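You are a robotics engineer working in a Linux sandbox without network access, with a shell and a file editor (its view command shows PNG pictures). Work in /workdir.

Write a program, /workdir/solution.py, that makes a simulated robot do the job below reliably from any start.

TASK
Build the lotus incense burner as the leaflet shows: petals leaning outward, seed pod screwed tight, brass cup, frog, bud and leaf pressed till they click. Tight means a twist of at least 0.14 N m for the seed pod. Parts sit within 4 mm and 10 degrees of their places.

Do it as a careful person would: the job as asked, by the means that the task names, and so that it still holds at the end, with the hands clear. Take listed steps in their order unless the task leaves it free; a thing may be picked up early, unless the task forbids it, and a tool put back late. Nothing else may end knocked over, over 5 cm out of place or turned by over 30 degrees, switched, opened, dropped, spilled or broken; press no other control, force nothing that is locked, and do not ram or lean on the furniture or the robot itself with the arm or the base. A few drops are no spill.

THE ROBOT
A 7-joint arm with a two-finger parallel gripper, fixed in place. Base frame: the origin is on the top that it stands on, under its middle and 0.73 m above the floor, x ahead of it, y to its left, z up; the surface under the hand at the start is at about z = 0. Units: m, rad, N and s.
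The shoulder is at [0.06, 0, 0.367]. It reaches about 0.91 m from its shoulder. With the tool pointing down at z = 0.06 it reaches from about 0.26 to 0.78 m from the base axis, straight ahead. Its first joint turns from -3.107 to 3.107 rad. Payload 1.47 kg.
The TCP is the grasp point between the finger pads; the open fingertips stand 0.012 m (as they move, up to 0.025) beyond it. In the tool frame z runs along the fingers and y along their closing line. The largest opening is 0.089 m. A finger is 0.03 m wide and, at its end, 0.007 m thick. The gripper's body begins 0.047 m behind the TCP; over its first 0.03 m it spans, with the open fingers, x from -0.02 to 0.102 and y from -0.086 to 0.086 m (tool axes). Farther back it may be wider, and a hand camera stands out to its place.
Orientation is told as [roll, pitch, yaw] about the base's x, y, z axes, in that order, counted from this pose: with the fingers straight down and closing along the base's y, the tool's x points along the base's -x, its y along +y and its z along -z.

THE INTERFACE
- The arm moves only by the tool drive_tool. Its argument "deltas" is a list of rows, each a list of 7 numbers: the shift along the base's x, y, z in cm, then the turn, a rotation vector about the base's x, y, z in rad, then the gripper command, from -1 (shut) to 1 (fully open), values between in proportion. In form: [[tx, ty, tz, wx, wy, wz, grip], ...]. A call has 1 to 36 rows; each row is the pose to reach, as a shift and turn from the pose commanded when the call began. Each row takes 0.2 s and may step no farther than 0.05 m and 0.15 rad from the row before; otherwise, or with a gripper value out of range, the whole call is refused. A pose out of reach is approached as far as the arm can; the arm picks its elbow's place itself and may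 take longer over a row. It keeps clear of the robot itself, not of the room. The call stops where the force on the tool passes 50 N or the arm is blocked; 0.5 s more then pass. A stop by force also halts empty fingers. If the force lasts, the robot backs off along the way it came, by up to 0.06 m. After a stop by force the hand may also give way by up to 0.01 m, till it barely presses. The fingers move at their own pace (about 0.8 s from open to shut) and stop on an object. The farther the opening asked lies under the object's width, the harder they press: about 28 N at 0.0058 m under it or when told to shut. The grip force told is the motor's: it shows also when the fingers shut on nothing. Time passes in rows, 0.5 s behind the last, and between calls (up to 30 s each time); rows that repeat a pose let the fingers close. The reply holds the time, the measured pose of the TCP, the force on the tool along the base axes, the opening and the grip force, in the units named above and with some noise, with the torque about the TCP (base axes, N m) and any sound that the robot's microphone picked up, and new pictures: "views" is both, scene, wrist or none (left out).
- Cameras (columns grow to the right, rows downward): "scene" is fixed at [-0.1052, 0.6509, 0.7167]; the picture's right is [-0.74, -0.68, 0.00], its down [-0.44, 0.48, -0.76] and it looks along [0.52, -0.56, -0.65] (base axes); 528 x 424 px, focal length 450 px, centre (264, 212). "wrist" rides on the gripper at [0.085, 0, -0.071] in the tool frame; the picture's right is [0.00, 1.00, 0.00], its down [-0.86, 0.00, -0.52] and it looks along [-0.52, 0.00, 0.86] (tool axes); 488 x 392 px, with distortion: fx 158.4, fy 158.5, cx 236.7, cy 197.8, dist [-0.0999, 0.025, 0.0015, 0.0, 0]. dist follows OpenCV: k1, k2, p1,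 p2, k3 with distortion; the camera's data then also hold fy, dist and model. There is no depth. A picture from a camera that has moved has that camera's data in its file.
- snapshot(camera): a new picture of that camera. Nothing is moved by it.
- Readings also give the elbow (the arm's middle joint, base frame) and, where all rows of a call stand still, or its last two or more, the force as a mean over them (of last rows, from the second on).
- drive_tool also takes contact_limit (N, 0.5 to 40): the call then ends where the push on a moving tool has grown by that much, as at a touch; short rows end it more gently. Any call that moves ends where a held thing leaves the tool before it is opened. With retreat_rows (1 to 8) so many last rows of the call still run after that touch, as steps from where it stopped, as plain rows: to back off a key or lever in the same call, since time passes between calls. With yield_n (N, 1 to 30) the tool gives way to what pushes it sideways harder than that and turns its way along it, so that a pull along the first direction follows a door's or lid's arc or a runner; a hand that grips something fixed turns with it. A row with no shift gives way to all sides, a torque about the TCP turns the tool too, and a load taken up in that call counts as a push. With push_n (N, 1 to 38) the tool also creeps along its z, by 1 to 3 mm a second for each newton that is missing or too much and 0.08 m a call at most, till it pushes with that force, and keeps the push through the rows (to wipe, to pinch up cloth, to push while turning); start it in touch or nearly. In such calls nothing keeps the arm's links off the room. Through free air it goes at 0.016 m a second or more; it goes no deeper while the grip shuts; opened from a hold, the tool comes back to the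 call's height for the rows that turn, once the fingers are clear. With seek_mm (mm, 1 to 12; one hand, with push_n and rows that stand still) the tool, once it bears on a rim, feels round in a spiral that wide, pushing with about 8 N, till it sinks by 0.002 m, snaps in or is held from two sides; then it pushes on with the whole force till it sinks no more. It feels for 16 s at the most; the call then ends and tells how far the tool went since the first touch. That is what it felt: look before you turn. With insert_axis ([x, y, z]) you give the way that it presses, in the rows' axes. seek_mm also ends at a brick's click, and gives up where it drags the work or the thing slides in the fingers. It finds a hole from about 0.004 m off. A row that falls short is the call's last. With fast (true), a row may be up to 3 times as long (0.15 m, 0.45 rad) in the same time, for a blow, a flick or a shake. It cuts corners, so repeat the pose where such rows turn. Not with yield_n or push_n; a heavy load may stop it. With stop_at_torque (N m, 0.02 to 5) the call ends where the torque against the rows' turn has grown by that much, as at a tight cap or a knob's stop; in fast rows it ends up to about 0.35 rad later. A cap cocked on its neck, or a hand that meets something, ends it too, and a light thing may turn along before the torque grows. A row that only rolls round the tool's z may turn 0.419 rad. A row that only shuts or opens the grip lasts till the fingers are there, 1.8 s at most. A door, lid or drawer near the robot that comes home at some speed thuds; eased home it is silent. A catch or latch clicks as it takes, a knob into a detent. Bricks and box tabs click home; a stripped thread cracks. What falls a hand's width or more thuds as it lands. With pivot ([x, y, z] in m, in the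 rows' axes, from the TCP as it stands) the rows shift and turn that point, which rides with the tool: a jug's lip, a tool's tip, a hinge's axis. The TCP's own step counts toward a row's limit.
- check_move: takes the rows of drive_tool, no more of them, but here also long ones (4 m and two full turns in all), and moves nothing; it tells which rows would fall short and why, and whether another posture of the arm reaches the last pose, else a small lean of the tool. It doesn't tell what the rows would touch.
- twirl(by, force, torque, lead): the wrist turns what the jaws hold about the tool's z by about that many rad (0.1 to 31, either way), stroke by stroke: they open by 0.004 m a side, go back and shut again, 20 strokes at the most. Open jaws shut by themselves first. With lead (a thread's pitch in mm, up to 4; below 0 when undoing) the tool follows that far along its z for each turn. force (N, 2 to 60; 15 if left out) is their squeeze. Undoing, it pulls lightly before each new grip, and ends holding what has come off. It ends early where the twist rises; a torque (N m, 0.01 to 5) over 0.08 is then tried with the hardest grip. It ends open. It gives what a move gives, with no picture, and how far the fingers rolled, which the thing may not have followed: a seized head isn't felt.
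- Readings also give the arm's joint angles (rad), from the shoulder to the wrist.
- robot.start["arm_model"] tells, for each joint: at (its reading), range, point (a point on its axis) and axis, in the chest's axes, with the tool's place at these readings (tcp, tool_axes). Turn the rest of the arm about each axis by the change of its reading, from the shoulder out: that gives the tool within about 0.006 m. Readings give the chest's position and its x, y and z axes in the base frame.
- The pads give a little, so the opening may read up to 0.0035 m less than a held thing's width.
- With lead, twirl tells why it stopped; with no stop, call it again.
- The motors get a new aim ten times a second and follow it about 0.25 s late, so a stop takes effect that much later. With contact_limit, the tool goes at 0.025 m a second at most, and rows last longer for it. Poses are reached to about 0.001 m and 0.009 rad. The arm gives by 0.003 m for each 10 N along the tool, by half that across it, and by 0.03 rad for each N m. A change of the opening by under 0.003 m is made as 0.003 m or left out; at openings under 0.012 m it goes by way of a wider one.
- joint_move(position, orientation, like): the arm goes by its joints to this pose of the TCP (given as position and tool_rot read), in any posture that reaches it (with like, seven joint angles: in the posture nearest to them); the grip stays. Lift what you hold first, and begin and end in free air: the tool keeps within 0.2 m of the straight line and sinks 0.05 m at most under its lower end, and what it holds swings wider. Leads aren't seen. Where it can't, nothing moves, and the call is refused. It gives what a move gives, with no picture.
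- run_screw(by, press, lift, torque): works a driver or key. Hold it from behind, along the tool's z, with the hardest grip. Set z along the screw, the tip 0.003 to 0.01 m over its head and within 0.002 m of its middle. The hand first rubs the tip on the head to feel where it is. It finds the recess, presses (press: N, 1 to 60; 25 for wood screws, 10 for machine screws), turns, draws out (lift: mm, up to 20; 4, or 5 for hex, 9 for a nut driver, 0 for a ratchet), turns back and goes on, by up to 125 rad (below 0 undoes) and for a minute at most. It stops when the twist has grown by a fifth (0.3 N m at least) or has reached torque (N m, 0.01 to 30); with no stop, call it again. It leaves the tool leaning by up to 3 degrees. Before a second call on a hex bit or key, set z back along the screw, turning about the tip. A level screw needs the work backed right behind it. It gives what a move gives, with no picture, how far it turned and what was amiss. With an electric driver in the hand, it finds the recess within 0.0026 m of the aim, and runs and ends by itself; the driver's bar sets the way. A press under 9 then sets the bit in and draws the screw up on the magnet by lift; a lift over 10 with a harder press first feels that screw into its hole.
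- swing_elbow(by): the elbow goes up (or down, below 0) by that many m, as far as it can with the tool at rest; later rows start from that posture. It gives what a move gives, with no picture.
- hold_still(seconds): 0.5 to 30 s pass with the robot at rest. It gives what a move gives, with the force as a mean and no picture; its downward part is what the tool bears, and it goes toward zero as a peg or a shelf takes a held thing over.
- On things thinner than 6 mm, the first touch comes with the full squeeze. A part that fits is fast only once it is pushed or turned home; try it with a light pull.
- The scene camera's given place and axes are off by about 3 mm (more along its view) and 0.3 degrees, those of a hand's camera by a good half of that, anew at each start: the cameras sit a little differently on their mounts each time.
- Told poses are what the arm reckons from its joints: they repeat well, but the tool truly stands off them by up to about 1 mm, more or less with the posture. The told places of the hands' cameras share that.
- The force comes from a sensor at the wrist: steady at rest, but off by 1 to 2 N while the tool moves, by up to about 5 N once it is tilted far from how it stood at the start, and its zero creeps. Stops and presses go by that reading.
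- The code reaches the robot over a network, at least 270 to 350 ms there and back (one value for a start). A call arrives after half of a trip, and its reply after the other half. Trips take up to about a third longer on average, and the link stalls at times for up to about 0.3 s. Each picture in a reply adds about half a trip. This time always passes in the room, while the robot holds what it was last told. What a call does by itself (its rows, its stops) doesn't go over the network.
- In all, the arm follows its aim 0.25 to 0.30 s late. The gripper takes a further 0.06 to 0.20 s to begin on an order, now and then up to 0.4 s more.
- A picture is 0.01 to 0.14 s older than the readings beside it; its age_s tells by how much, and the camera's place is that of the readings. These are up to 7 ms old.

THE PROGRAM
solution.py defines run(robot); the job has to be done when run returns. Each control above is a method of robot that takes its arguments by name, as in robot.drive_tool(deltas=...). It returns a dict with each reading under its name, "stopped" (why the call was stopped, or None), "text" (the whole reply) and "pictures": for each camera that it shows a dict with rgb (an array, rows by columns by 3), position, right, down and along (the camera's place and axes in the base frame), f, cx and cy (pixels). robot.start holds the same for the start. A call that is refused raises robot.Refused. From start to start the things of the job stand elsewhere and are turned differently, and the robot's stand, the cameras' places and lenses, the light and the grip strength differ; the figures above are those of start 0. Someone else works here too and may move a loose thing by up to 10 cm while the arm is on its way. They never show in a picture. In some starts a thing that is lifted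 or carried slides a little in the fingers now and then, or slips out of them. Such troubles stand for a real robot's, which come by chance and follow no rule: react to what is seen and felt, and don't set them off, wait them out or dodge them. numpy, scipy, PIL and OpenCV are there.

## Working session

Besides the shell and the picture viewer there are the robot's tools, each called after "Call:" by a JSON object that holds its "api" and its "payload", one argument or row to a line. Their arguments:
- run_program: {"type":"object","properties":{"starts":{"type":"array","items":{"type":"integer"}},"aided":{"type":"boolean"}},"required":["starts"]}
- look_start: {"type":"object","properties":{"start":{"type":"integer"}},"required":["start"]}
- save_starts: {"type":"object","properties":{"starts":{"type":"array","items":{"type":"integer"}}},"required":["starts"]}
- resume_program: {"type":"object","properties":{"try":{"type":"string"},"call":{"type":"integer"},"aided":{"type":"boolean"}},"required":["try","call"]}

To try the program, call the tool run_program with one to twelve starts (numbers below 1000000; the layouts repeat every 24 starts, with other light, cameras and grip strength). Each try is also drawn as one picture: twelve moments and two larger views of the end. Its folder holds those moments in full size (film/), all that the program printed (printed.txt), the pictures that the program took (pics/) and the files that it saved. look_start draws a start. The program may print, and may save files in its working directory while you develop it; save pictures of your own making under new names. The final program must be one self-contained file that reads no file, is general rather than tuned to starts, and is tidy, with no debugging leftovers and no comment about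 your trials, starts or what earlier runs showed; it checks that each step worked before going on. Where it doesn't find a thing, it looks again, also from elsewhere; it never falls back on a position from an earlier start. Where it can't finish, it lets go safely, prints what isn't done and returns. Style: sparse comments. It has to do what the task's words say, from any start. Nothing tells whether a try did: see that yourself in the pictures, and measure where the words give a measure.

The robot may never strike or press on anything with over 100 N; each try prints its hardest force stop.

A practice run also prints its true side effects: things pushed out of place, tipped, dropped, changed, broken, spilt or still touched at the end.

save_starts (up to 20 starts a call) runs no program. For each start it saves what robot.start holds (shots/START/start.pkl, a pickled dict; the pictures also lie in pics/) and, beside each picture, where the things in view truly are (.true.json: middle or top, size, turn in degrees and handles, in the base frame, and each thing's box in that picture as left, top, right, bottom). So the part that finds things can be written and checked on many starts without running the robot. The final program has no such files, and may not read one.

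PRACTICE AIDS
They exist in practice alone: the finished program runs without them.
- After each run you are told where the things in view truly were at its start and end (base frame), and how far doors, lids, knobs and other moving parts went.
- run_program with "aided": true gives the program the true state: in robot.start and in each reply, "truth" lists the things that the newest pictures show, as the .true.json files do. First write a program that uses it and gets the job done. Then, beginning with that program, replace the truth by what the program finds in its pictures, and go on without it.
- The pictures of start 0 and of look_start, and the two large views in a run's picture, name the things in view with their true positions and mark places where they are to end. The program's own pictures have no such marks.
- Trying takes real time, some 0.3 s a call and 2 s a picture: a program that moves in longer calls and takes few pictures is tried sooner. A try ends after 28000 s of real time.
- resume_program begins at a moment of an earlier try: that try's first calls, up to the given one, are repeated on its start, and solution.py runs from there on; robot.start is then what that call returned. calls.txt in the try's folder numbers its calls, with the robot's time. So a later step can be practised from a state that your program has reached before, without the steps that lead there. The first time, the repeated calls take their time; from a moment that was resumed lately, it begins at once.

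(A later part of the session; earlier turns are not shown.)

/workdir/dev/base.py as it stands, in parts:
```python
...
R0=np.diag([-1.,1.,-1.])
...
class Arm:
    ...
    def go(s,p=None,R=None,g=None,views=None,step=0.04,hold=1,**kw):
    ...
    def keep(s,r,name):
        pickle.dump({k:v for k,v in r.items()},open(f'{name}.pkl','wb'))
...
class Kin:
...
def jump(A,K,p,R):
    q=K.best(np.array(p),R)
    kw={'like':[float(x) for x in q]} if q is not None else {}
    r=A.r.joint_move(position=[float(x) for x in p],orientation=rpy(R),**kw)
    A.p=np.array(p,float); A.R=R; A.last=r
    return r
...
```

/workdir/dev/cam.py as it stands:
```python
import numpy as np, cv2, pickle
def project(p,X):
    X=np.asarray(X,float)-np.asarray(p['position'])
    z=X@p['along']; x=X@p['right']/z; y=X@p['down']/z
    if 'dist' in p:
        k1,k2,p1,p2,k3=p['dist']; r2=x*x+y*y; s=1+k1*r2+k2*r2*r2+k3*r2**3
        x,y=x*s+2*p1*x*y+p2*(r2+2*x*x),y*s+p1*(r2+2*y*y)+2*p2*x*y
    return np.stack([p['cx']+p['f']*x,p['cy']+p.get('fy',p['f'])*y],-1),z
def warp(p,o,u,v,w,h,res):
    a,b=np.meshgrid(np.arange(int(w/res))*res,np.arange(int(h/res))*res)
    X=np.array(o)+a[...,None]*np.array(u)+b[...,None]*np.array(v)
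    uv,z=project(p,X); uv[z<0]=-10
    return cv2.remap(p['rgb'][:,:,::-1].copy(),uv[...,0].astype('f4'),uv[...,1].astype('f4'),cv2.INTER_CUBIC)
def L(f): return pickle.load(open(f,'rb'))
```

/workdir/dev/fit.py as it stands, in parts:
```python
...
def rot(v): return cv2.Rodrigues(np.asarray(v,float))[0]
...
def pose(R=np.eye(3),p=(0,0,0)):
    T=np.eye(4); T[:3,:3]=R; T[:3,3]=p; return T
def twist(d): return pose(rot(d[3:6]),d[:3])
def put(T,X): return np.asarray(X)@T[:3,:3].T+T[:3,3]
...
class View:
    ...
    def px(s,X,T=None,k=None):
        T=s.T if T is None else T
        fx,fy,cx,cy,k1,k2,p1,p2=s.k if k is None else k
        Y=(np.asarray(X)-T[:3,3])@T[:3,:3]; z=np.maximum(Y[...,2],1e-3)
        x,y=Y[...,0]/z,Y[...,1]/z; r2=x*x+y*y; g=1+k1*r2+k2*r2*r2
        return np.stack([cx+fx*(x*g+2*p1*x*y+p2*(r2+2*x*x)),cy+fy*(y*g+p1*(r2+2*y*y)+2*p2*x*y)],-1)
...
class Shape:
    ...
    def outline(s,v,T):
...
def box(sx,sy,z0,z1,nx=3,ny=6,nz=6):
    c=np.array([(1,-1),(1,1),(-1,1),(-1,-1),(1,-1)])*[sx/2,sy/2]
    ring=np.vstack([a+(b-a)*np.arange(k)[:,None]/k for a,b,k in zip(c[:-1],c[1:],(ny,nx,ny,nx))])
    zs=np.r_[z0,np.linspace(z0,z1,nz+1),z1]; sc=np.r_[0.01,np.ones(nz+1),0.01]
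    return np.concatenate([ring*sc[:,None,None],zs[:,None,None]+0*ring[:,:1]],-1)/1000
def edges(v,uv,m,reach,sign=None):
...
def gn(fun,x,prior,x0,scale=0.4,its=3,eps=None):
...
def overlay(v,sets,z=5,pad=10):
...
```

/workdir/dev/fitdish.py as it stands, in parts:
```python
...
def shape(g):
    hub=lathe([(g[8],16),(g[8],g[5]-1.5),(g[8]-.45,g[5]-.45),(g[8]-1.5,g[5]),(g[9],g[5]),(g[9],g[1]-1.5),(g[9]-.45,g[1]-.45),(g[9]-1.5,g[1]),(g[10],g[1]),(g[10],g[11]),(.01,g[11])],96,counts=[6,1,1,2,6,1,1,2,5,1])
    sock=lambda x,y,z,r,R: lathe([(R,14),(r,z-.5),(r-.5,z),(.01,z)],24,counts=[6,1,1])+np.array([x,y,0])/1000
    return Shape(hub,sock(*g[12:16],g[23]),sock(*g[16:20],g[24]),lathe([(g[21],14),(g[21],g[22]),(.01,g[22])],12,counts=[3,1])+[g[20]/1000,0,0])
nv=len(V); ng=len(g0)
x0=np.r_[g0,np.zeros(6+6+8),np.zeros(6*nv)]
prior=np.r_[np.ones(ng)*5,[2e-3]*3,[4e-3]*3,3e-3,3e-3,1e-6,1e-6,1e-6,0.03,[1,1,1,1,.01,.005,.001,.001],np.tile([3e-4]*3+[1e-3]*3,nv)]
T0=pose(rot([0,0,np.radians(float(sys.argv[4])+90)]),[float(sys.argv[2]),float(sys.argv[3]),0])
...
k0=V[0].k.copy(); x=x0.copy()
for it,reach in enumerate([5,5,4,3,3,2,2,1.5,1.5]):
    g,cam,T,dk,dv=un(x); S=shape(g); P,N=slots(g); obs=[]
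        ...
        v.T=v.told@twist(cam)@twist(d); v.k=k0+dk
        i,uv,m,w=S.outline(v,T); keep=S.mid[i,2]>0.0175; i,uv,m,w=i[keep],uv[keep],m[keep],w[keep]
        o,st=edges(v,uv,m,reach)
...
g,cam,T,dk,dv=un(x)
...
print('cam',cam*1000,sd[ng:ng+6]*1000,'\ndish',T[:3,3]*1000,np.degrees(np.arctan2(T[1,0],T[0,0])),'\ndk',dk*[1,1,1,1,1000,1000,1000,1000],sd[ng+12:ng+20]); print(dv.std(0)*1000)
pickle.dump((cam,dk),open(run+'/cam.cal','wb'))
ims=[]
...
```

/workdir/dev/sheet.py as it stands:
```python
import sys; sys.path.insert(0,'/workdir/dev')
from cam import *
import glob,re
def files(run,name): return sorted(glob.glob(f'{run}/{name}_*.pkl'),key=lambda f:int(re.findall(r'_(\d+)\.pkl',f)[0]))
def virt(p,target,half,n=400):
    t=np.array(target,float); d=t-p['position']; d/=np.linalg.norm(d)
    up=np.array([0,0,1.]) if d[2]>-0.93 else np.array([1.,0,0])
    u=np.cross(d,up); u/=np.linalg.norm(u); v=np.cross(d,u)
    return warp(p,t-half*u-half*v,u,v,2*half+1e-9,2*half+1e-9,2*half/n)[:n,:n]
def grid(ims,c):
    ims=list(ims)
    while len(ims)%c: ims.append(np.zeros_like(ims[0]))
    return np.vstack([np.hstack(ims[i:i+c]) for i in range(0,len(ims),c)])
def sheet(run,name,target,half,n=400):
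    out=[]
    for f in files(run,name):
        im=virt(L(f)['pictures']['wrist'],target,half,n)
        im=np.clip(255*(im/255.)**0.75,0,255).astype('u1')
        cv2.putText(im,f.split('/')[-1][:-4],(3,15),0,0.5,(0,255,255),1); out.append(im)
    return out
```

View /workdir/view/a.png

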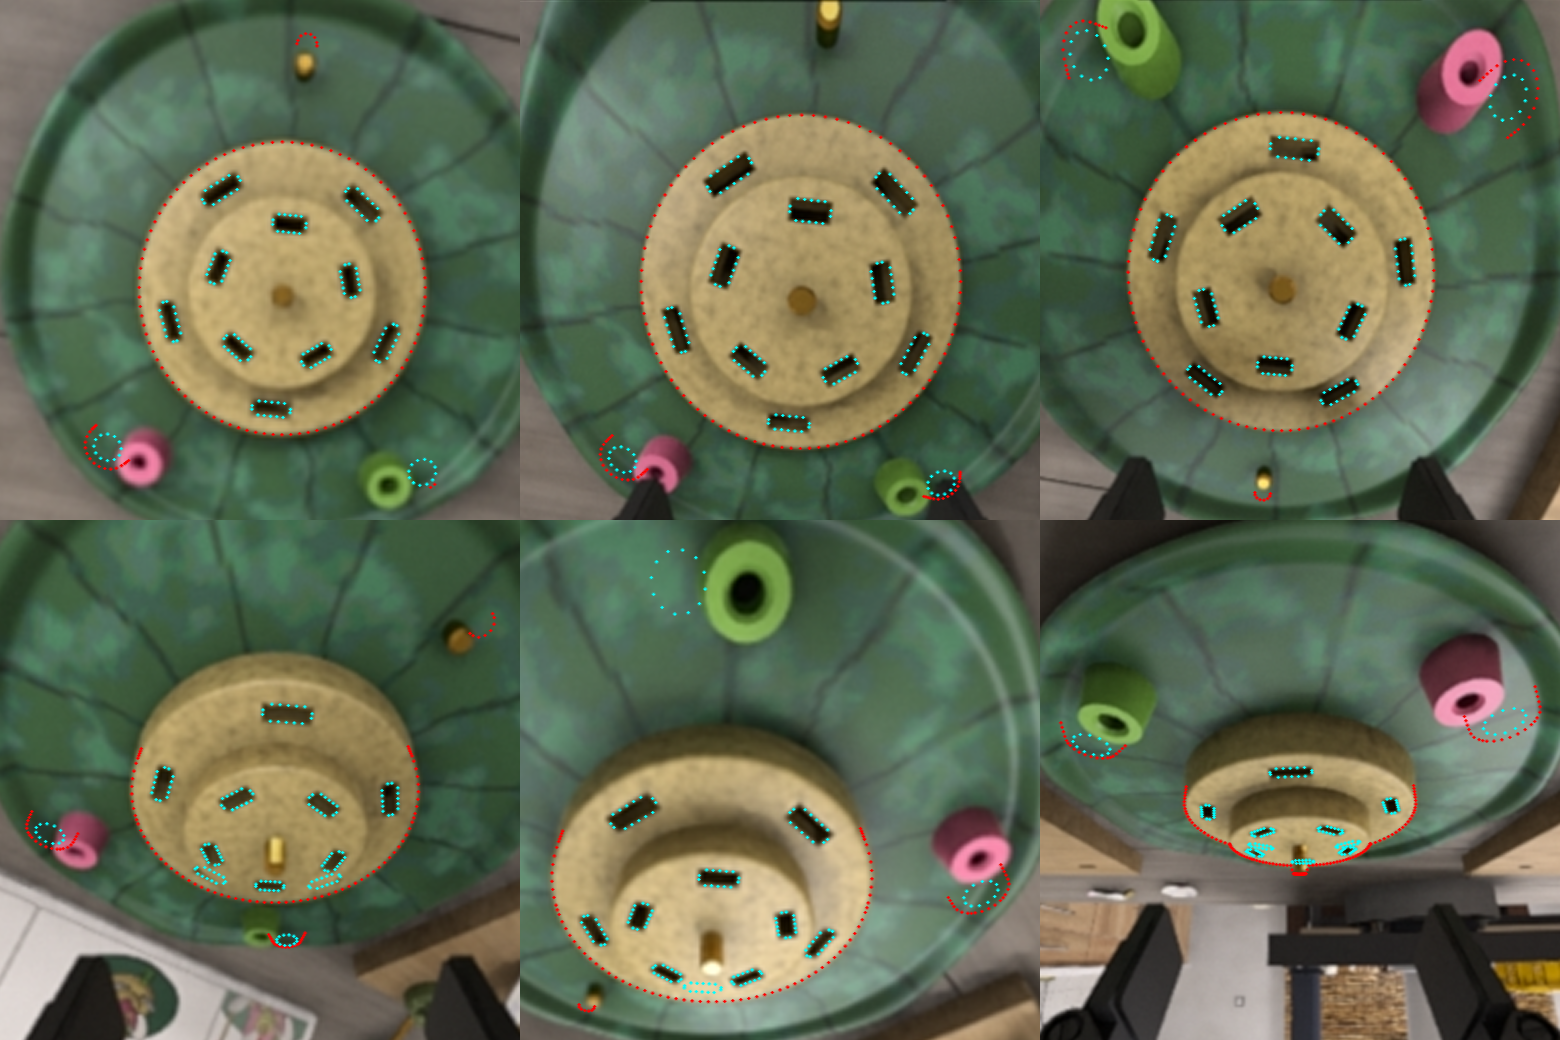

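```bash
cd /workdir; python3 - <<'EOF'
import re
s=open('dev/fitdish.py').read()
s=re.sub(r"g0=np.array\(\[.*?\],float\)","g0=np.array([25.5,41,6,12,46,27,6,16,57,35,3.5,55, 71,55,25,9, 70,-56,25,9, -87,3.2,17,11.5,11.5,4],float)",s)
s=s.replace("[1,1,1,1,.01,.005,.001,.001]","[.01,.01,.01,.01,1e-5,1e-5,1e-5,1e-5]")
s=s.replace("[5,5,4,3,3,2,2,1.5,1.5]","[4,4,4,3,3,3,2,2,1.5,1.5]").replace("keep=S.mid[i,2]>0.0175","keep=S.mid[i,2]>0.0135")
s=s.replace("(g[21],14),(g[21],g[22])","(g[21],11),(g[21],g[22])")
open('dev/fitdish.py','w').write(s)
EOF
python3 dev/fitdish.py runs/006_start10 0.34 0.184 -85 | tail -6
```

```text
9 0.11232494945846659
r_up=25.50(0.07) z_up=40.67(0.28) w_up=5.92(0.04) l_up=11.99(0.07) r_lo=45.98(0.11) z_lo=26.62(0.27) w_lo=5.95(0.05) l_lo=16.01(0.08) R_lo=57.16(0.14) R_up=35.08(0.19) stud_r=3.68(0.24) stud_z=53.68(0.38) gx=75.91(0.20) gy=54.91(0.15) gz=24.14(0.27) gr=9.98(0.07) px=75.96(0.20) py=-55.06(0.15) pz=24.87(0.27) pr=9.73(0.06) pegx=-87.77(0.24) pegr=2.82(0.08) pegz=19.69(0.33) gR=10.61(0.12) pR=10.91(0.09) hole=4.04(0.05)
cam [-0.61  0.06 -1.55  1.49 -1.5   0.71] [0.15 0.24 0.5  0.62 0.96 1.21] 
dish [339.15 183.8   -0.  ] 4.375870299522651 
dk [ 0. -0. -0. -0. -0. -0.  0.  0.] [0.01 0.01 0.01 0.01 0.   0.   0.   0.  ]
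[0.11 0.11 0.1  0.29 0.26 0.3 ]
```

View /workdir/view/a.png

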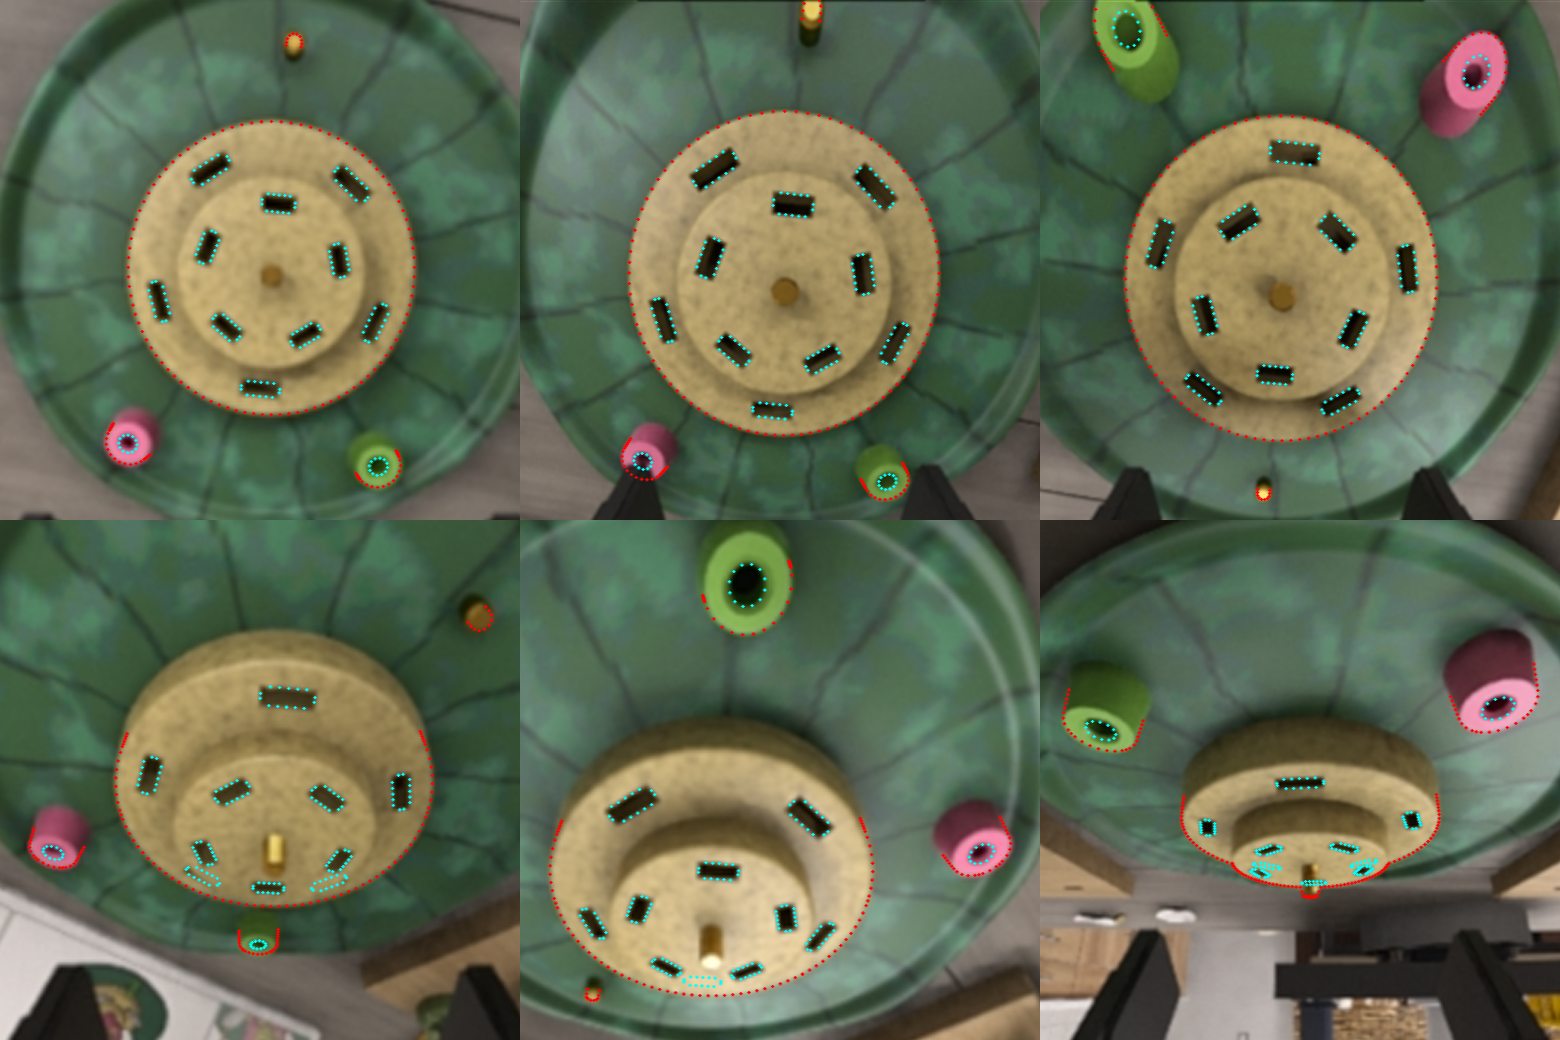

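```bash
cd /workdir
cat > dev/fitpetal.py <<'EOF'
import sys; sys.path.insert(0,'/workdir/dev')
from sheet import files,grid,L
from fit import *
from scipy.interpolate import CubicSpline
np.set_printoptions(precision=2,suppress=True,linewidth=170)
run='runs/006_start10'; kind=sys.argv[1]
cam=pickle.load(open(run+'/cam.cal','rb'))[0]
SS=np.array([0,.07,.2,.4,.6,.8,.93,1])
def blade(tab,lean,n=20):
    # rows: along, bow, half width, cup, thickness
    s=np.r_[0,np.linspace(0,1,33),1]; u,b,w,c,t=[CubicSpline(SS,r)(s)[:,None] for r in tab]
    a=(np.arange(n)+.5)*2*np.pi/n; e=np.r_[.02,np.ones(33),.02][:,None]
    q=np.sin(a); k=np.cos(a); k=np.sign(k)*np.abs(k)**.6
    y=w*q*e; h=b-c*(q*e)**2+t/2*k*e
    return np.stack([u*np.sin(lean)+h*np.cos(lean),y,u*np.cos(lean)-h*np.sin(lean)],-1)/1000
if kind=='w':
    lean=np.radians(39); Lb=60; W=23
    tab=np.array([SS*Lb,[0,.8,2.2,3.4,3.4,2.2,.8,0],[7,12,18.5,23,21,12,4.5,.7],[.3,1,2.5,4,3.5,1.2,.2,0],[4.5,5,5,4.5,4,3.5,3,1.5]])
    tb=[5,15,13]; sets=[('wl',[.032,.463,.006],86,52),('ws',[.246,.519,.037],0,2)]; mid=np.array([18,0,17])/1000
else:
    lean=np.radians(22.5); Lb=55; W=17
    tab=np.array([SS*Lb,[0,.8,2.2,3.4,3.4,2.2,.8,0],[6,9.5,14.5,17,14.5,8.5,3.5,.7],[.3,1,2.5,4,3.5,1.2,.2,0],[4.5,5,5,4.5,4,3.5,3,1.5]])
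    tb=[5,11,13]; sets=[('pl',[.310,-.254,.005],-144,69),('ps',[.238,-.085,.039],0,2)]; mid=np.array([9.5,0,19])/1000
def shape(g): return Shape(blade(g[:40].reshape(5,8),lean),box(g[40],g[41],-g[42],g[43]))
V=[];T0=[]
for k,(n,c,yaw,tilt) in enumerate(sets):
    R=rot([0,0,np.radians(yaw)])@rot([0,np.radians(tilt),0]); T0.append(pose(R,np.array(c)-R@mid))
    V+=[(k,View(L(f)['pictures']['wrist'])) for f in files(run,n)]
ng=44; x0=np.r_[tab.ravel(),tb,0.,np.zeros(12+6*len(V))]
prior=np.r_[[1,.05,.05,.05,.05,.05,.05,1.5],[1.5]*8,[2]*8,[.3,.6,1,1.5,1.5,1,.3,.1],[.7]*8,1,1,.01,.7,([2e-3]*3+[.03]*3)*2,np.tile([2e-4]*3+[5e-4]*3,len(V))]
x=x0.copy()
for it,reach in enumerate([5,5,4,4,3,3,2,2,2,1.5,1.5]):
    S=shape(x[:ng]); obs=[]
    for j,(k,v) in enumerate(V):
        v.T=v.told@twist(cam)@twist(x[ng+12+6*j:][:6]); T=T0[k]@twist(x[ng+6*k:][:6])
        i,uv,m,w=S.outline(v,T)
        if k==1: keep=(S.part[i]==0)&(S.mid[i,2]>0.002); i,uv,m,w=i[keep],uv[keep],m[keep],w[keep]
        o,st=edges(v,uv,m,reach); obs.append((i,uv+o[:,None]*m,m,np.minimum(w,2)/2*np.clip(st/20,0,1)**2))
    cache={}
    def fun(x):
        key=x[:ng].tobytes()
        if key not in cache: cache[key]=shape(x[:ng]).mid
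        mid_=cache[key]; R=[];W=[]
        for j,((k,v),(i,q,m,w)) in enumerate(zip(V,obs)):
            R.append(((v.px(put(T0[k]@twist(x[ng+6*k:][:6]),mid_[i]),v.told@twist(cam)@twist(x[ng+12+6*j:][:6]))-q)*m).sum(1)); W.append(w)
        return np.concatenate(R),np.concatenate(W)
    x,sd=gn(fun,x,prior,x0,scale=max(0.3,reach/4),its=2)
r,w=fun(x); print('res',np.median(np.abs(r[w>.3])))
print(repr(x[:40].reshape(5,8)),x[40:44],sd[40:44])
S=shape(x[:ng]); P=np.vstack([g.reshape(-1,3) for g in S.grids]); print('bbox',P.min(0)*1000,P.max(0)*1000)
for k in range(2):
    T=T0[k]@twist(x[ng+6*k:][:6]); Q=put(T,P); print('tilt',np.degrees(np.arccos(T[2,2])),'origin',T[:3,3]*1000,'mid',put(T,(P.min(0)+P.max(0))/2)*1000,'zmin',Q[:,2].min()*1000,Q[:,2].max()*1000,'widest',put(T,P[P[:,1].argmax()])*1000,P[P[:,1].argmax()]*1000)
pickle.dump(x[:ng],open(f'dev/petal_{kind}.cal','wb'))
ims=[overlay(v,[(v.px(put(T0[k]@twist(x[ng+6*k:][:6]),S.mid[ob[0]])),(0,0,255))],260,5) for (k,v),ob in zip(V,obs)]
cv2.imwrite(f'/workdir/view/{kind}.png',grid(ims[1:],6))
EOF
python3 dev/fitpetal.py w; python3 dev/fitpetal.py p; python3 -c "
import cv2,numpy as np
cv2.imwrite('view/a.png',np.vstack([cv2.imread('view/w.png'),cv2.imread('view/p.png')[:520]]))"
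```

```text
res 0.12440906354136541
array([[-0.07,  4.2 , 12.01, 23.99, 36.  , 48.01, 55.79, 58.33],
       [-1.09,  0.59,  3.37,  2.37,  3.52,  3.13,  0.92, -0.39],
       [ 9.72, 14.42, 19.32, 23.26, 21.24, 12.72,  4.74,  0.69],
       [ 0.05,  0.56,  4.7 ,  4.13,  2.67,  0.33, -0.37,  0.01],
       [ 3.75,  4.22,  4.22,  2.27,  2.14,  2.06,  2.27,  0.39]]) [ 5.48 15.59 13.    0.43] [0.12 0.08 0.01 0.4 ]
bbox [ -2.74 -23.11 -13.  ] [36.87 23.11 45.7 ]
tilt 50.87805134175499 origin [ 29.83 439.95   9.52] mid [ 31.34 463.36   6.59] zmin -0.811924273737186 12.470157295016472 widest [  8.45 467.63  10.56] [15.75 23.11 21.02]
tilt 2.0461726421032904 origin [227.58 519.39  20.73] mid [245.21 519.36  36.46] zmin 7.620463629522376 65.1072204612284 widest [244.05 542.46  41.24] [15.75 23.11 21.02]
res 0.12048798927121086
array([[-0.17,  3.84, 11.  , 21.99, 33.01, 44.  , 51.14, 53.09],
       [-0.25,  0.81,  1.42,  2.64,  3.04,  1.96,  0.29, -0.47],
       [ 7.41, 11.31, 15.38, 17.47, 14.34,  8.01,  2.73,  0.51],
       [-0.08,  0.56,  2.38,  2.92,  1.88,  0.58, -0.01,  0.  ],
       [ 5.65,  5.22,  2.85,  2.45,  2.64,  3.24,  3.24,  0.7 ]]) [ 5.31 11.72 13.    0.2 ] [0.15 0.08 0.01 0.66]
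bbox [ -2.89 -17.29 -13.  ] [21.33 17.29 49.36]
tilt 67.74301147479122 origin [ 326.14 -242.27    6.65] mid [ 309.59 -254.05    5.  ] zmin -0.7394885569024833 9.705010880491152 widest [ 319.38 -268.3     6.58] [ 7.86 17.29 19.05]
tilt 1.6455993291376023 origin [227.77 -84.73  20.9 ] mid [237.47 -84.79  38.83] zmin 7.771663580905299 69.72757184738698 widest [236.6  -67.47  39.54] [ 7.86 17.29 19.05]
```

View /workdir/view/a.png

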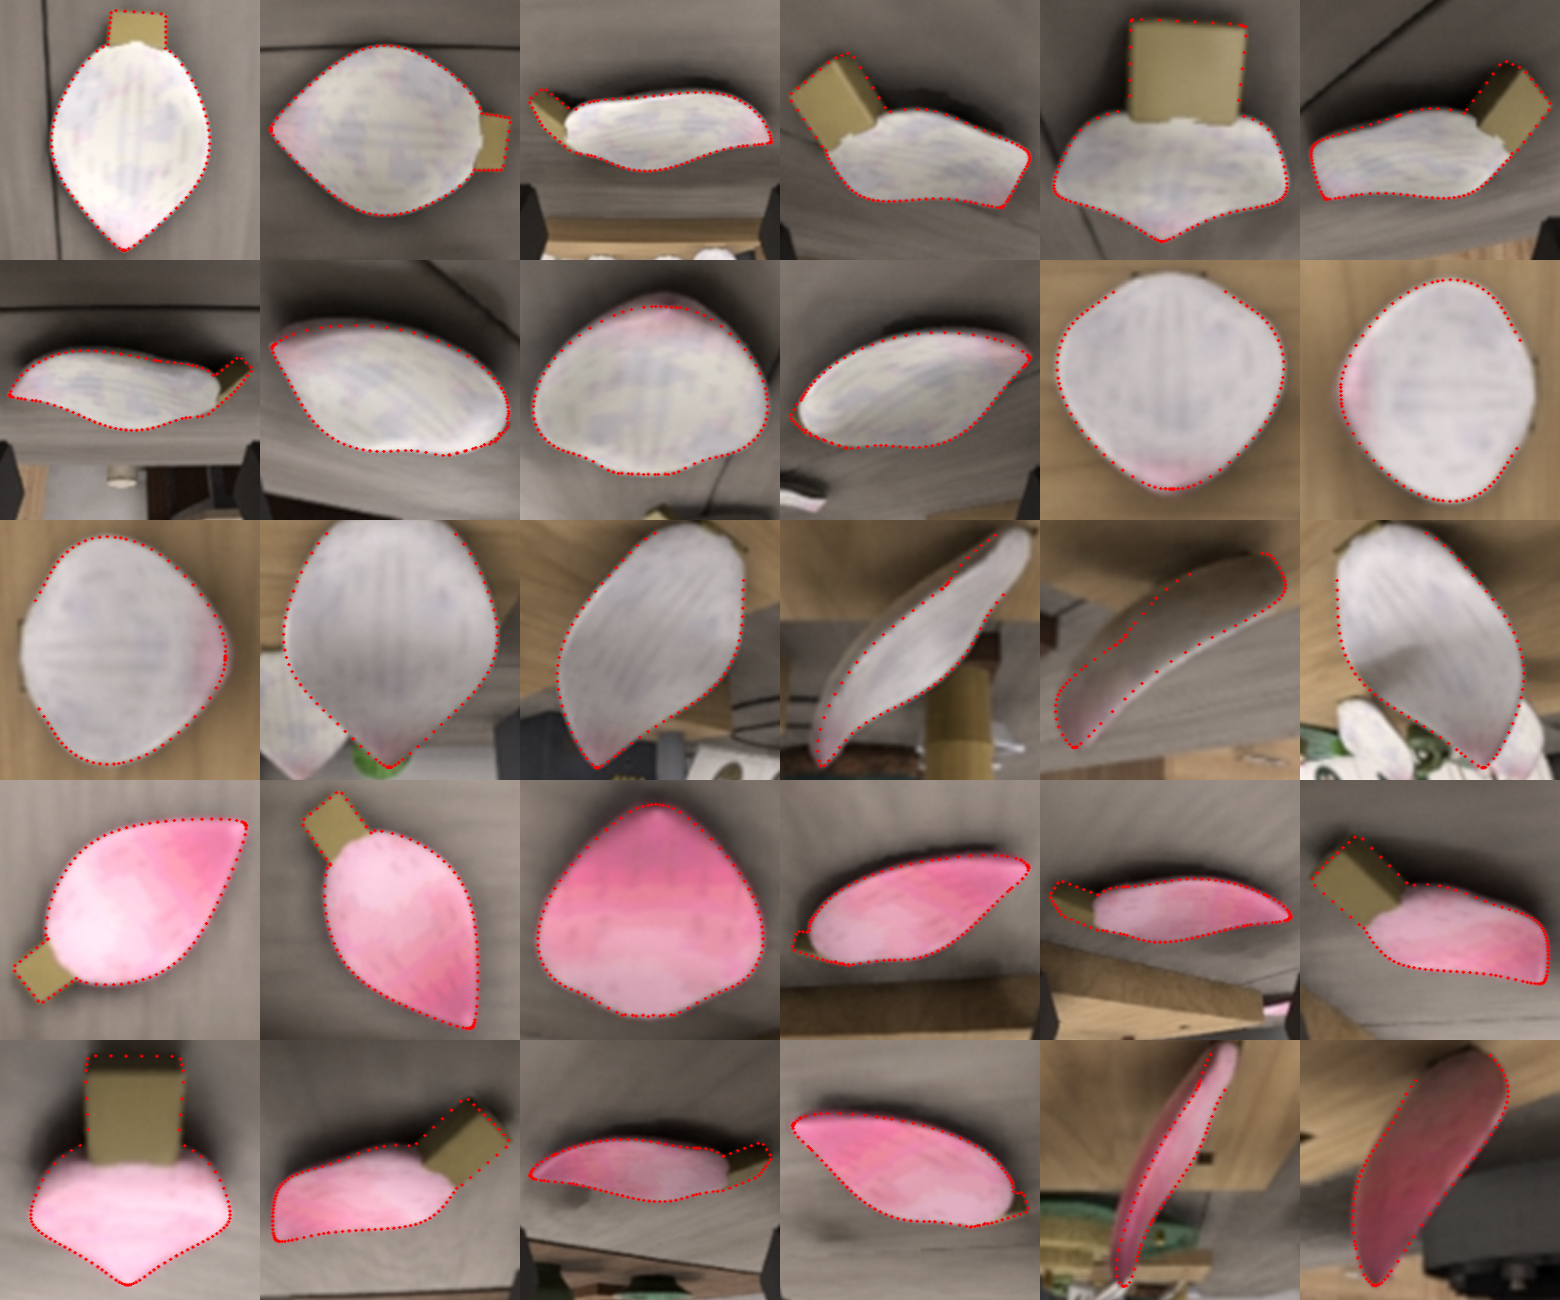

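```bash
cd /workdir
cat dev/base.py > solution.py; cat >> solution.py <<'EOF'
def G(w): return float(np.clip(w/0.0445-1,-1,1))
def brief(tag,r):
    print(tag,'p',r['position'],'F',r['contact_force'],'T',r['torque'],'w',r['grip_width'],r['grasp_force'],r['stopped'],[l for l in r['text'].split('\n') if 'sound' in l or 'hear' in l])
def near(r,p):
    ts=r.get('truth') or []
    if ts:
        t=min(ts,key=lambda t:np.linalg.norm(np.array(t['centre'])-p)); print('   ',t['name'],t['centre'],t['yaw'],t['tilt'])
def run(robot):
    A=Arm(robot); K=Kin(robot.start)
    A.go(A.p+[0,0,0.05])
    R=rot([0,0,np.radians(250)])@R0
    jump(A,K,[0.13,0.45,0.22],R)
    for w in (0.089,0.07,0.055,0.046,0.034,0.02,0.006,0.0):
        A.go([0.13,0.45,0.035],g=G(w)); r=A.go(hold=3,views='wrist'); A.keep(r,f'fing_{int(w*1000)}')
        r=A.go([0.13,0.45,0.005],step=0.002,contact_limit=2); brief(f'w{w}',r)
    print(r['text'])
    # edge grasp of white, tool vertical
    A.go([0.13,0.45,0.08],g=G(0.058))
    yaw=np.radians(85); c=np.array([0.0321,0.4656,0.0])
    R=rot([0,0,yaw+np.pi])@R0
    A.go(c+[0,0,0.08],R); r=A.go(c+[0,0,0.04],views='both'); A.keep(r,'e_0')
    r=A.go(c+[0,0,0.0245],step=0.004); brief('down',r)
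    r=A.go(g=-1,hold=4,views='both'); brief('shut',r); A.keep(r,'e_1'); near(r,c)
    r=A.go(c+[0,0,0.1],views='both'); brief('up',r); A.keep(r,'e_2'); near(r,A.p)
    # pivot test: push tab on the table
    R2=rot(rot([0,0,yaw])@[0,-0.9,0])@R
    r=A.go(c+[0,0,0.075],R2,views='both'); brief('tilted',r); A.keep(r,'e_3'); near(r,A.p)
    for z in np.arange(0.054,0.036,-0.0015):
        r=A.go(c+[0,0,z],step=0.002,hold=3,views='wrist'); brief(f'z{z:.4f}',r); near(r,A.p)
    A.keep(r,'e_4')
    r=A.go(c+[0,0,0.1],views='both');A.keep(r,'e_5'); near(r,A.p)
EOF
```

```text
(no output)
```

Call:
{"api": "run_program", "payload": {
  "starts": [10],
  "aided": true
}}

```text
start 10: the program ran to its end; ended at 94 s after 47 calls; force stops 0; side effects: none; picture: runs/007_start10/film.png
truly, at the start (base frame, m): lotus leaf dish middle [0.34, 0.184, 0.028], turned -85.0 degrees; small pink petal middle [0.31, -0.254, 0.005], turned -144.0 degrees; small pink petal middle [0.238, -0.085, 0.039], turned 0.0 degrees; small pink petal middle [0.169, -0.19, 0.005], turned -118.0 degrees; small pink petal middle [0.491, -0.043, 0.005], turned 136.0 degrees; small pink petal middle [0.551, -0.143, 0.005], turned 71.0 degrees; large white petal middle [0.246, 0.519, 0.037], turned 0.0 degrees; large white petal middle [0.032, 0.463, 0.006], turned 86.0 degrees; large white petal middle [0.065, 0.345, 0.006], turned -24.0 degrees; large white petal middle [0.321, 0.482, 0.037], turned 0.0 degrees; large white petal middle [0.321, 0.408, 0.037], turned 0.0 degrees; incense cone middle [0.495, -0.142, 0.017], turned 17.0 degrees; seed pod middle [0.378, -0.025, 0.041], turned 90.0 degrees; brass incense cup middle [0.458, -0.05, 0.01], turned 80.0 degrees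; lotus bud middle [0.378, -0.138, 0.066], turned -90.0 degrees; lotus leaf middle [0.475, 0.496, 0.015], turned -113.0 degrees
truly, at the end (base frame, m): lotus leaf dish middle [0.34, 0.184, 0.028], turned -85.0 degrees; small pink petal middle [0.31, -0.254, 0.005], turned -144.0 degrees; small pink petal middle [0.238, -0.085, 0.039], turned 0.0 degrees; small pink petal middle [0.491, -0.043, 0.005], turned 136.0 degrees; small pink petal middle [0.551, -0.143, 0.005], turned 71.0 degrees; large white petal middle [0.246, 0.519, 0.037], turned 0.0 degrees; large white petal middle [0.118, 0.433, 0.006], turned 126.0 degrees; large white petal middle [0.065, 0.345, 0.006], turned -24.0 degrees; large white petal middle [0.321, 0.482, 0.037], turned 0.0 degrees; large white petal middle [0.321, 0.408, 0.037], turned 0.0 degrees; incense cone middle [0.495, -0.142, 0.017], turned 17.0 degrees; seed pod middle [0.378, -0.025, 0.041], turned 90.0 degrees; brass incense cup middle [0.458, -0.05, 0.01], turned 80.0 degrees; lotus bud middle [0.378, -0.138, 0.066], turned -90.0 degrees; lotus leaf middle [0.475, 0.496, 0.015], turned -113.0 degrees; burner frog middle [0.383, 0.39, 0.036], turned -90.0 degrees
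, -1.8] T [-0.08, -0.23, -0.28] w 0.0 22.6 None []
    large white petal [0.118, 0.433, 0.006] 126.0 52
short 0.006008327554319931 t: 88.2
position: [0.032, 0.4659, 0.045]
tool_rot: [0.0, 0.897, -1.66]
contact_force: [-2.3, 3.1, -1.8]
mean force: [-2.32, 3.04, -1.71]
torque: [-0.09, -0.24, -0.29]
grip_width: 0.0
grasp_force: 22.1
joint angles: [1.688, 0.974, 0.063, 2.508, 0.232, -1.237, 0.035]
elbow: [0.0249, 0.2699, 0.4881]
joints allow a turn about the tool's z of: [0.0, 0.0]
chest position: [-0.0, 0.0001, 0.3671]
chest axes: [[1.0, 0.0, 0.0], [0.0, 1.0, 0.0], [0.0, 0.0, 1.0]]
z0.0390 p [0.032, 0.4659, 0.045] F [-2.3, 3.1, -1.8] T [-0.09, -0.24, -0.29] w 0.0 22.1 None []
    large white petal [0.118, 0.433, 0.006] 126.0 52
short 0.007506663706334538 t: 90.0
position: [0.032, 0.4659, 0.045]
tool_rot: [0.0, 0.897, -1.66]
contact_force: [-2.3, 3.1, -1.7]
mean force: [-2.32, 3.04, -1.7]
torque: [-0.11, -0.24, -0.3]
grip_width: 0.0
grasp_force: 22.4
joint angles: [1.688, 0.974, 0.063, 2.508, 0.232, -1.237, 0.035]
elbow: [0.0249, 0.2699, 0.4881]
joints allow a turn about the tool's z of: [0.0, 0.0]
chest position: [-0.0, 0.0001, 0.3671]
chest axes: [[1.0, 0.0, 0.0], [0.0, 1.0, 0.0], [0.0, 0.0, 1.0]]
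z0.0375 p [0.032, 0.4659, 0.045] F [-2.3, 3.1, -1.7] T [-0.11, -0.24, -0.3] w 0.0 22.4 None []
    large white petal [0.118, 0.433, 0.006] 126.0 52
short 0.009005553841935555 t: 91.8
position: [0.032, 0.4659, 0.045]
tool_rot: [0.0, 0.897, -1.66]
contact_force: [-2.3, 3.1, -1.9]
mean force: [-2.37, 3.01, -1.71]
torque: [-0.08, -0.24, -0.3]
grip_width: 0.0
grasp_force: 22.3
joint angles: [1.688, 0.974, 0.063, 2.508, 0.232, -1.237, 0.035]
elbow: [0.0249, 0.2699, 0.4881]
joints allow a turn about the tool's z of: [0.0, 0.0]
chest position: [-0.0, 0.0001, 0.3671]
chest axes: [[1.0, 0.0, 0.0], [0.0, 1.0, 0.0], [0.0, 0.0, 1.0]]
z0.0360 p [0.032, 0.4659, 0.045] F [-2.3, 3.1, -1.9] T [-0.08, -0.24, -0.3] w 0.0 22.3 None []
    large white petal [0.118, 0.433, 0.006] 126.0 52
short 0.00940106376959543 t: 93.4
position: [0.0322, 0.4655, 0.1094]
tool_rot: [0.0, 0.895, -1.66]
contact_force: [-2.2, 3.0, -1.8]
torque: [-0.07, -0.23, -0.29]
grip_width: 0.0
grasp_force: 22.0
joint angles: [1.677, 0.712, 0.087, 2.653, 0.265, -1.124, 0.003]
elbow: [0.0312, 0.2292, 0.5548]
joints allow a turn about the tool's z of: [4.887, -0.698]
chest position: [-0.0, 0.0001, 0.3671]
chest axes: [[1.0, 0.0, 0.0], [0.0, 1.0, 0.0], [0.0, 0.0, 1.0]]
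    large white petal [0.118, 0.433, 0.006] 126.0 52
```

```bash
cd /workdir; grep -E "^(w0|down|shut|up|tilted|z0|    l|STOP|stopped)" runs/007_start10/printed.txt | cut -c1-260 | head -40; grep -B1 -A16 "^w0.0 " runs/007_start10/printed.txt | tail -9; python3 -c "
import sys; sys.path.insert(0,'dev')
from sheet import *
r='runs/007_start10'
ims=[L(f)['pictures']['wrist']['rgb'][:,:,::-1] for f in files(r,'fing')[::2]+files(r,'e')[:2]]
cv2.imwrite('view/a.png',grid(ims,3))
"
```

```text
STOP stopped in row 14: the force on the tool changed by as much as was asked; the commanded pose now lies on the row's line, as far along as the tool got
stopped in row 14: the force on the tool changed by as much as was asked; the commanded pose now lies on the row's line, as far along as the tool got
w0.089 p [0.1301, 0.4503, 0.0126] F [0.0, -0.3, 0.7] T [0.01, 0.01, 0.02] w 0.0888 0.2 stopped in row 14: the force on the tool changed by as much as was asked; the commanded pose now lies on the row's line, as far along as the tool got []
STOP stopped in row 10: the force on the tool changed by as much as was asked; the commanded pose now lies on the row's line, as far along as the tool got
stopped in row 10: the force on the tool changed by as much as was asked; the commanded pose now lies on the row's line, as far along as the tool got
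w0.07 p [0.1299, 0.4497, 0.0188] F [-0.1, 0.1, 0.6] T [0.0, -0.03, -0.01] w 0.0699 0.4 stopped in row 10: the force on the tool changed by as much as was asked; the commanded pose now lies on the row's line, as far along as the tool got []
STOP stopped in row 9: the force on the tool changed by as much as was asked; the commanded pose now lies on the row's line, as far along as the tool got
stopped in row 9: the force on the tool changed by as much as was asked; the commanded pose now lies on the row's line, as far along as the tool got
w0.055 p [0.1299, 0.4502, 0.0222] F [-0.2, 0.1, 0.6] T [-0.01, -0.03, 0.0] w 0.0548 0.0 stopped in row 9: the force on the tool changed by as much as was asked; the commanded pose now lies on the row's line, as far along as the tool got []
STOP stopped in row 8: the force on the tool changed by as much as was asked; the commanded pose now lies on the row's line, as far along as the tool got
stopped in row 8: the force on the tool changed by as much as was asked; the commanded pose now lies on the row's line, as far along as the tool got
w0.046 p [0.13, 0.45, 0.0238] F [-0.2, 0.1, 0.6] T [0.02, -0.04, 0.01] w 0.046 0.0 stopped in row 8: the force on the tool changed by as much as was asked; the commanded pose now lies on the row's line, as far along as the tool got []
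STOP stopped in row 7: the force on the tool changed by as much as was asked; the commanded pose now lies on the row's line, as far along as the tool got
stopped in row 7: the force on the tool changed by as much as was asked; the commanded pose now lies on the row's line, as far along as the tool got
w0.034 p [0.1298, 0.4497, 0.0249] F [0.0, 0.3, 0.0] T [-0.03, 0.0, 0.01] w 0.034 0.1 stopped in row 7: the force on the tool changed by as much as was asked; the commanded pose now lies on the row's line, as far along as the tool got []
STOP stopped in row 7: the force on the tool changed by as much as was asked; the commanded pose now lies on the row's line, as far along as the tool got
stopped in row 7: the force on the tool changed by as much as was asked; the commanded pose now lies on the row's line, as far along as the tool got
w0.02 p [0.1301, 0.4498, 0.0255] F [-0.1, -0.1, -0.2] T [0.01, -0.01, 0.01] w 0.0199 0.1 stopped in row 7: the force on the tool changed by as much as was asked; the commanded pose now lies on the row's line, as far along as the tool got []
STOP stopped in row 7: the force on the tool changed by as much as was asked; the commanded pose now lies on the row's line, as far along as the tool got
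stopped in row 7: the force on the tool changed by as much as was asked; the commanded pose now lies on the row's line, as far along as the tool got
w0.006 p [0.1302, 0.4502, 0.025] F [-0.3, -0.3, 0.4] T [-0.01, -0.02, 0.01] w 0.0057 0.0 stopped in row 7: the force on the tool changed by as much as was asked; the commanded pose now lies on the row's line, as far along as the tool got []
STOP stopped in row 7: the force on the tool changed by as much as was asked; the commanded pose now lies on the row's line, as far along as the tool got
stopped in row 7: the force on the tool changed by as much as was asked; the commanded pose now lies on the row's line, as far along as the tool got
w0.0 p [0.1301, 0.4499, 0.0245] F [-0.1, 0.1, 0.2] T [0.01, -0.02, 0.01] w 0.0 17.9 stopped in row 7: the force on the tool changed by as much as was asked; the commanded pose now lies on the row's line, as far along as the tool got []
stopped in row 7: the force on the tool changed by as much as was asked; the commanded pose now lies on the row's line, as far along as the tool got
down p [0.032, 0.4661, 0.0246] F [-0.3, 0.0, -0.1] T [0.0, -0.05, 0.01] w 0.058 0.0 None []
shut p [0.0319, 0.4658, 0.0245] F [-0.3, -0.2, 0.0] T [0.02, -0.05, 0.01] w 0.0 21.9 None []
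    large white petal [0.118, 0.433, 0.006] 126.0 52
up p [0.0318, 0.4654, 0.1003] F [-0.2, 0.0, 0.1] T [0.0, -0.03, 0.0] w 0.0 22.1 None []
    large white petal [0.118, 0.433, 0.006] 126.0 52
tilted p [0.0317, 0.4658, 0.0748] F [-2.3, 2.7, -1.4] T [-0.09, -0.23, -0.28] w 0.0 22.2 None []
    large white petal [0.118, 0.433, 0.006] 126.0 52
z0.0540 p [0.0322, 0.4654, 0.0539] F [-2.2, 3.1, -1.6] T [-0.11, -0.23, -0.29] w 0.0 22.0 None []
    large white petal [0.118, 0.433, 0.006] 126.0 52
z0.0525 p [0.0315, 0.4657, 0.0526] F [-2.4, 2.8, -1.8] T [-0.06, -0.25, -0.3] w 0.0 22.0 None []
    large white petal [0.118, 0.433, 0.006] 126.0 52
z0.0510 p [0.0317, 0.4659, 0.0506] F [-2.3, 2.7, -1.8] T [-0.06, -0.23, -0.28] w 0.0 22.4 None []
    large white petal [0.118, 0.433, 0.006] 126.0 52
z0.0495 p [0.0316, 0.4658, 0.0497] F [-2.3, 2.6, -1.8] T [-0.05, -0.24, -0.29] w 0.0 22.0 None []
    large white petal [0.118, 0.433, 0.006] 126.0 52
joint angles: [1.381, 0.602, 0.028, 2.257, -0.059, 0.279, 0.239]
elbow: [0.098, 0.2059, 0.5789]
joints allow a turn about the tool's z of: [2.618, -4.014]
chest position: [-0.0, 0.0001, 0.3671]
chest axes: [[1.0, 0.0, 0.0], [0.0, 1.0, 0.0], [0.0, 0.0, 1.0]]
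stopped in row 7: the force on the tool changed by as much as was asked; the commanded pose now lies on the row's line, as far along as the tool got
down p [0.032, 0.4661, 0.0246] F [-0.3, 0.0, -0.1] T [0.0, -0.05, 0.01] w 0.058 0.0 None []
shut p [0.0319, 0.4658, 0.0245] F [-0.3, -0.2, 0.0] T [0.02, -0.05, 0.01] w 0.0 21.9 None []
    large white petal [0.118, 0.433, 0.006] 126.0 52
```

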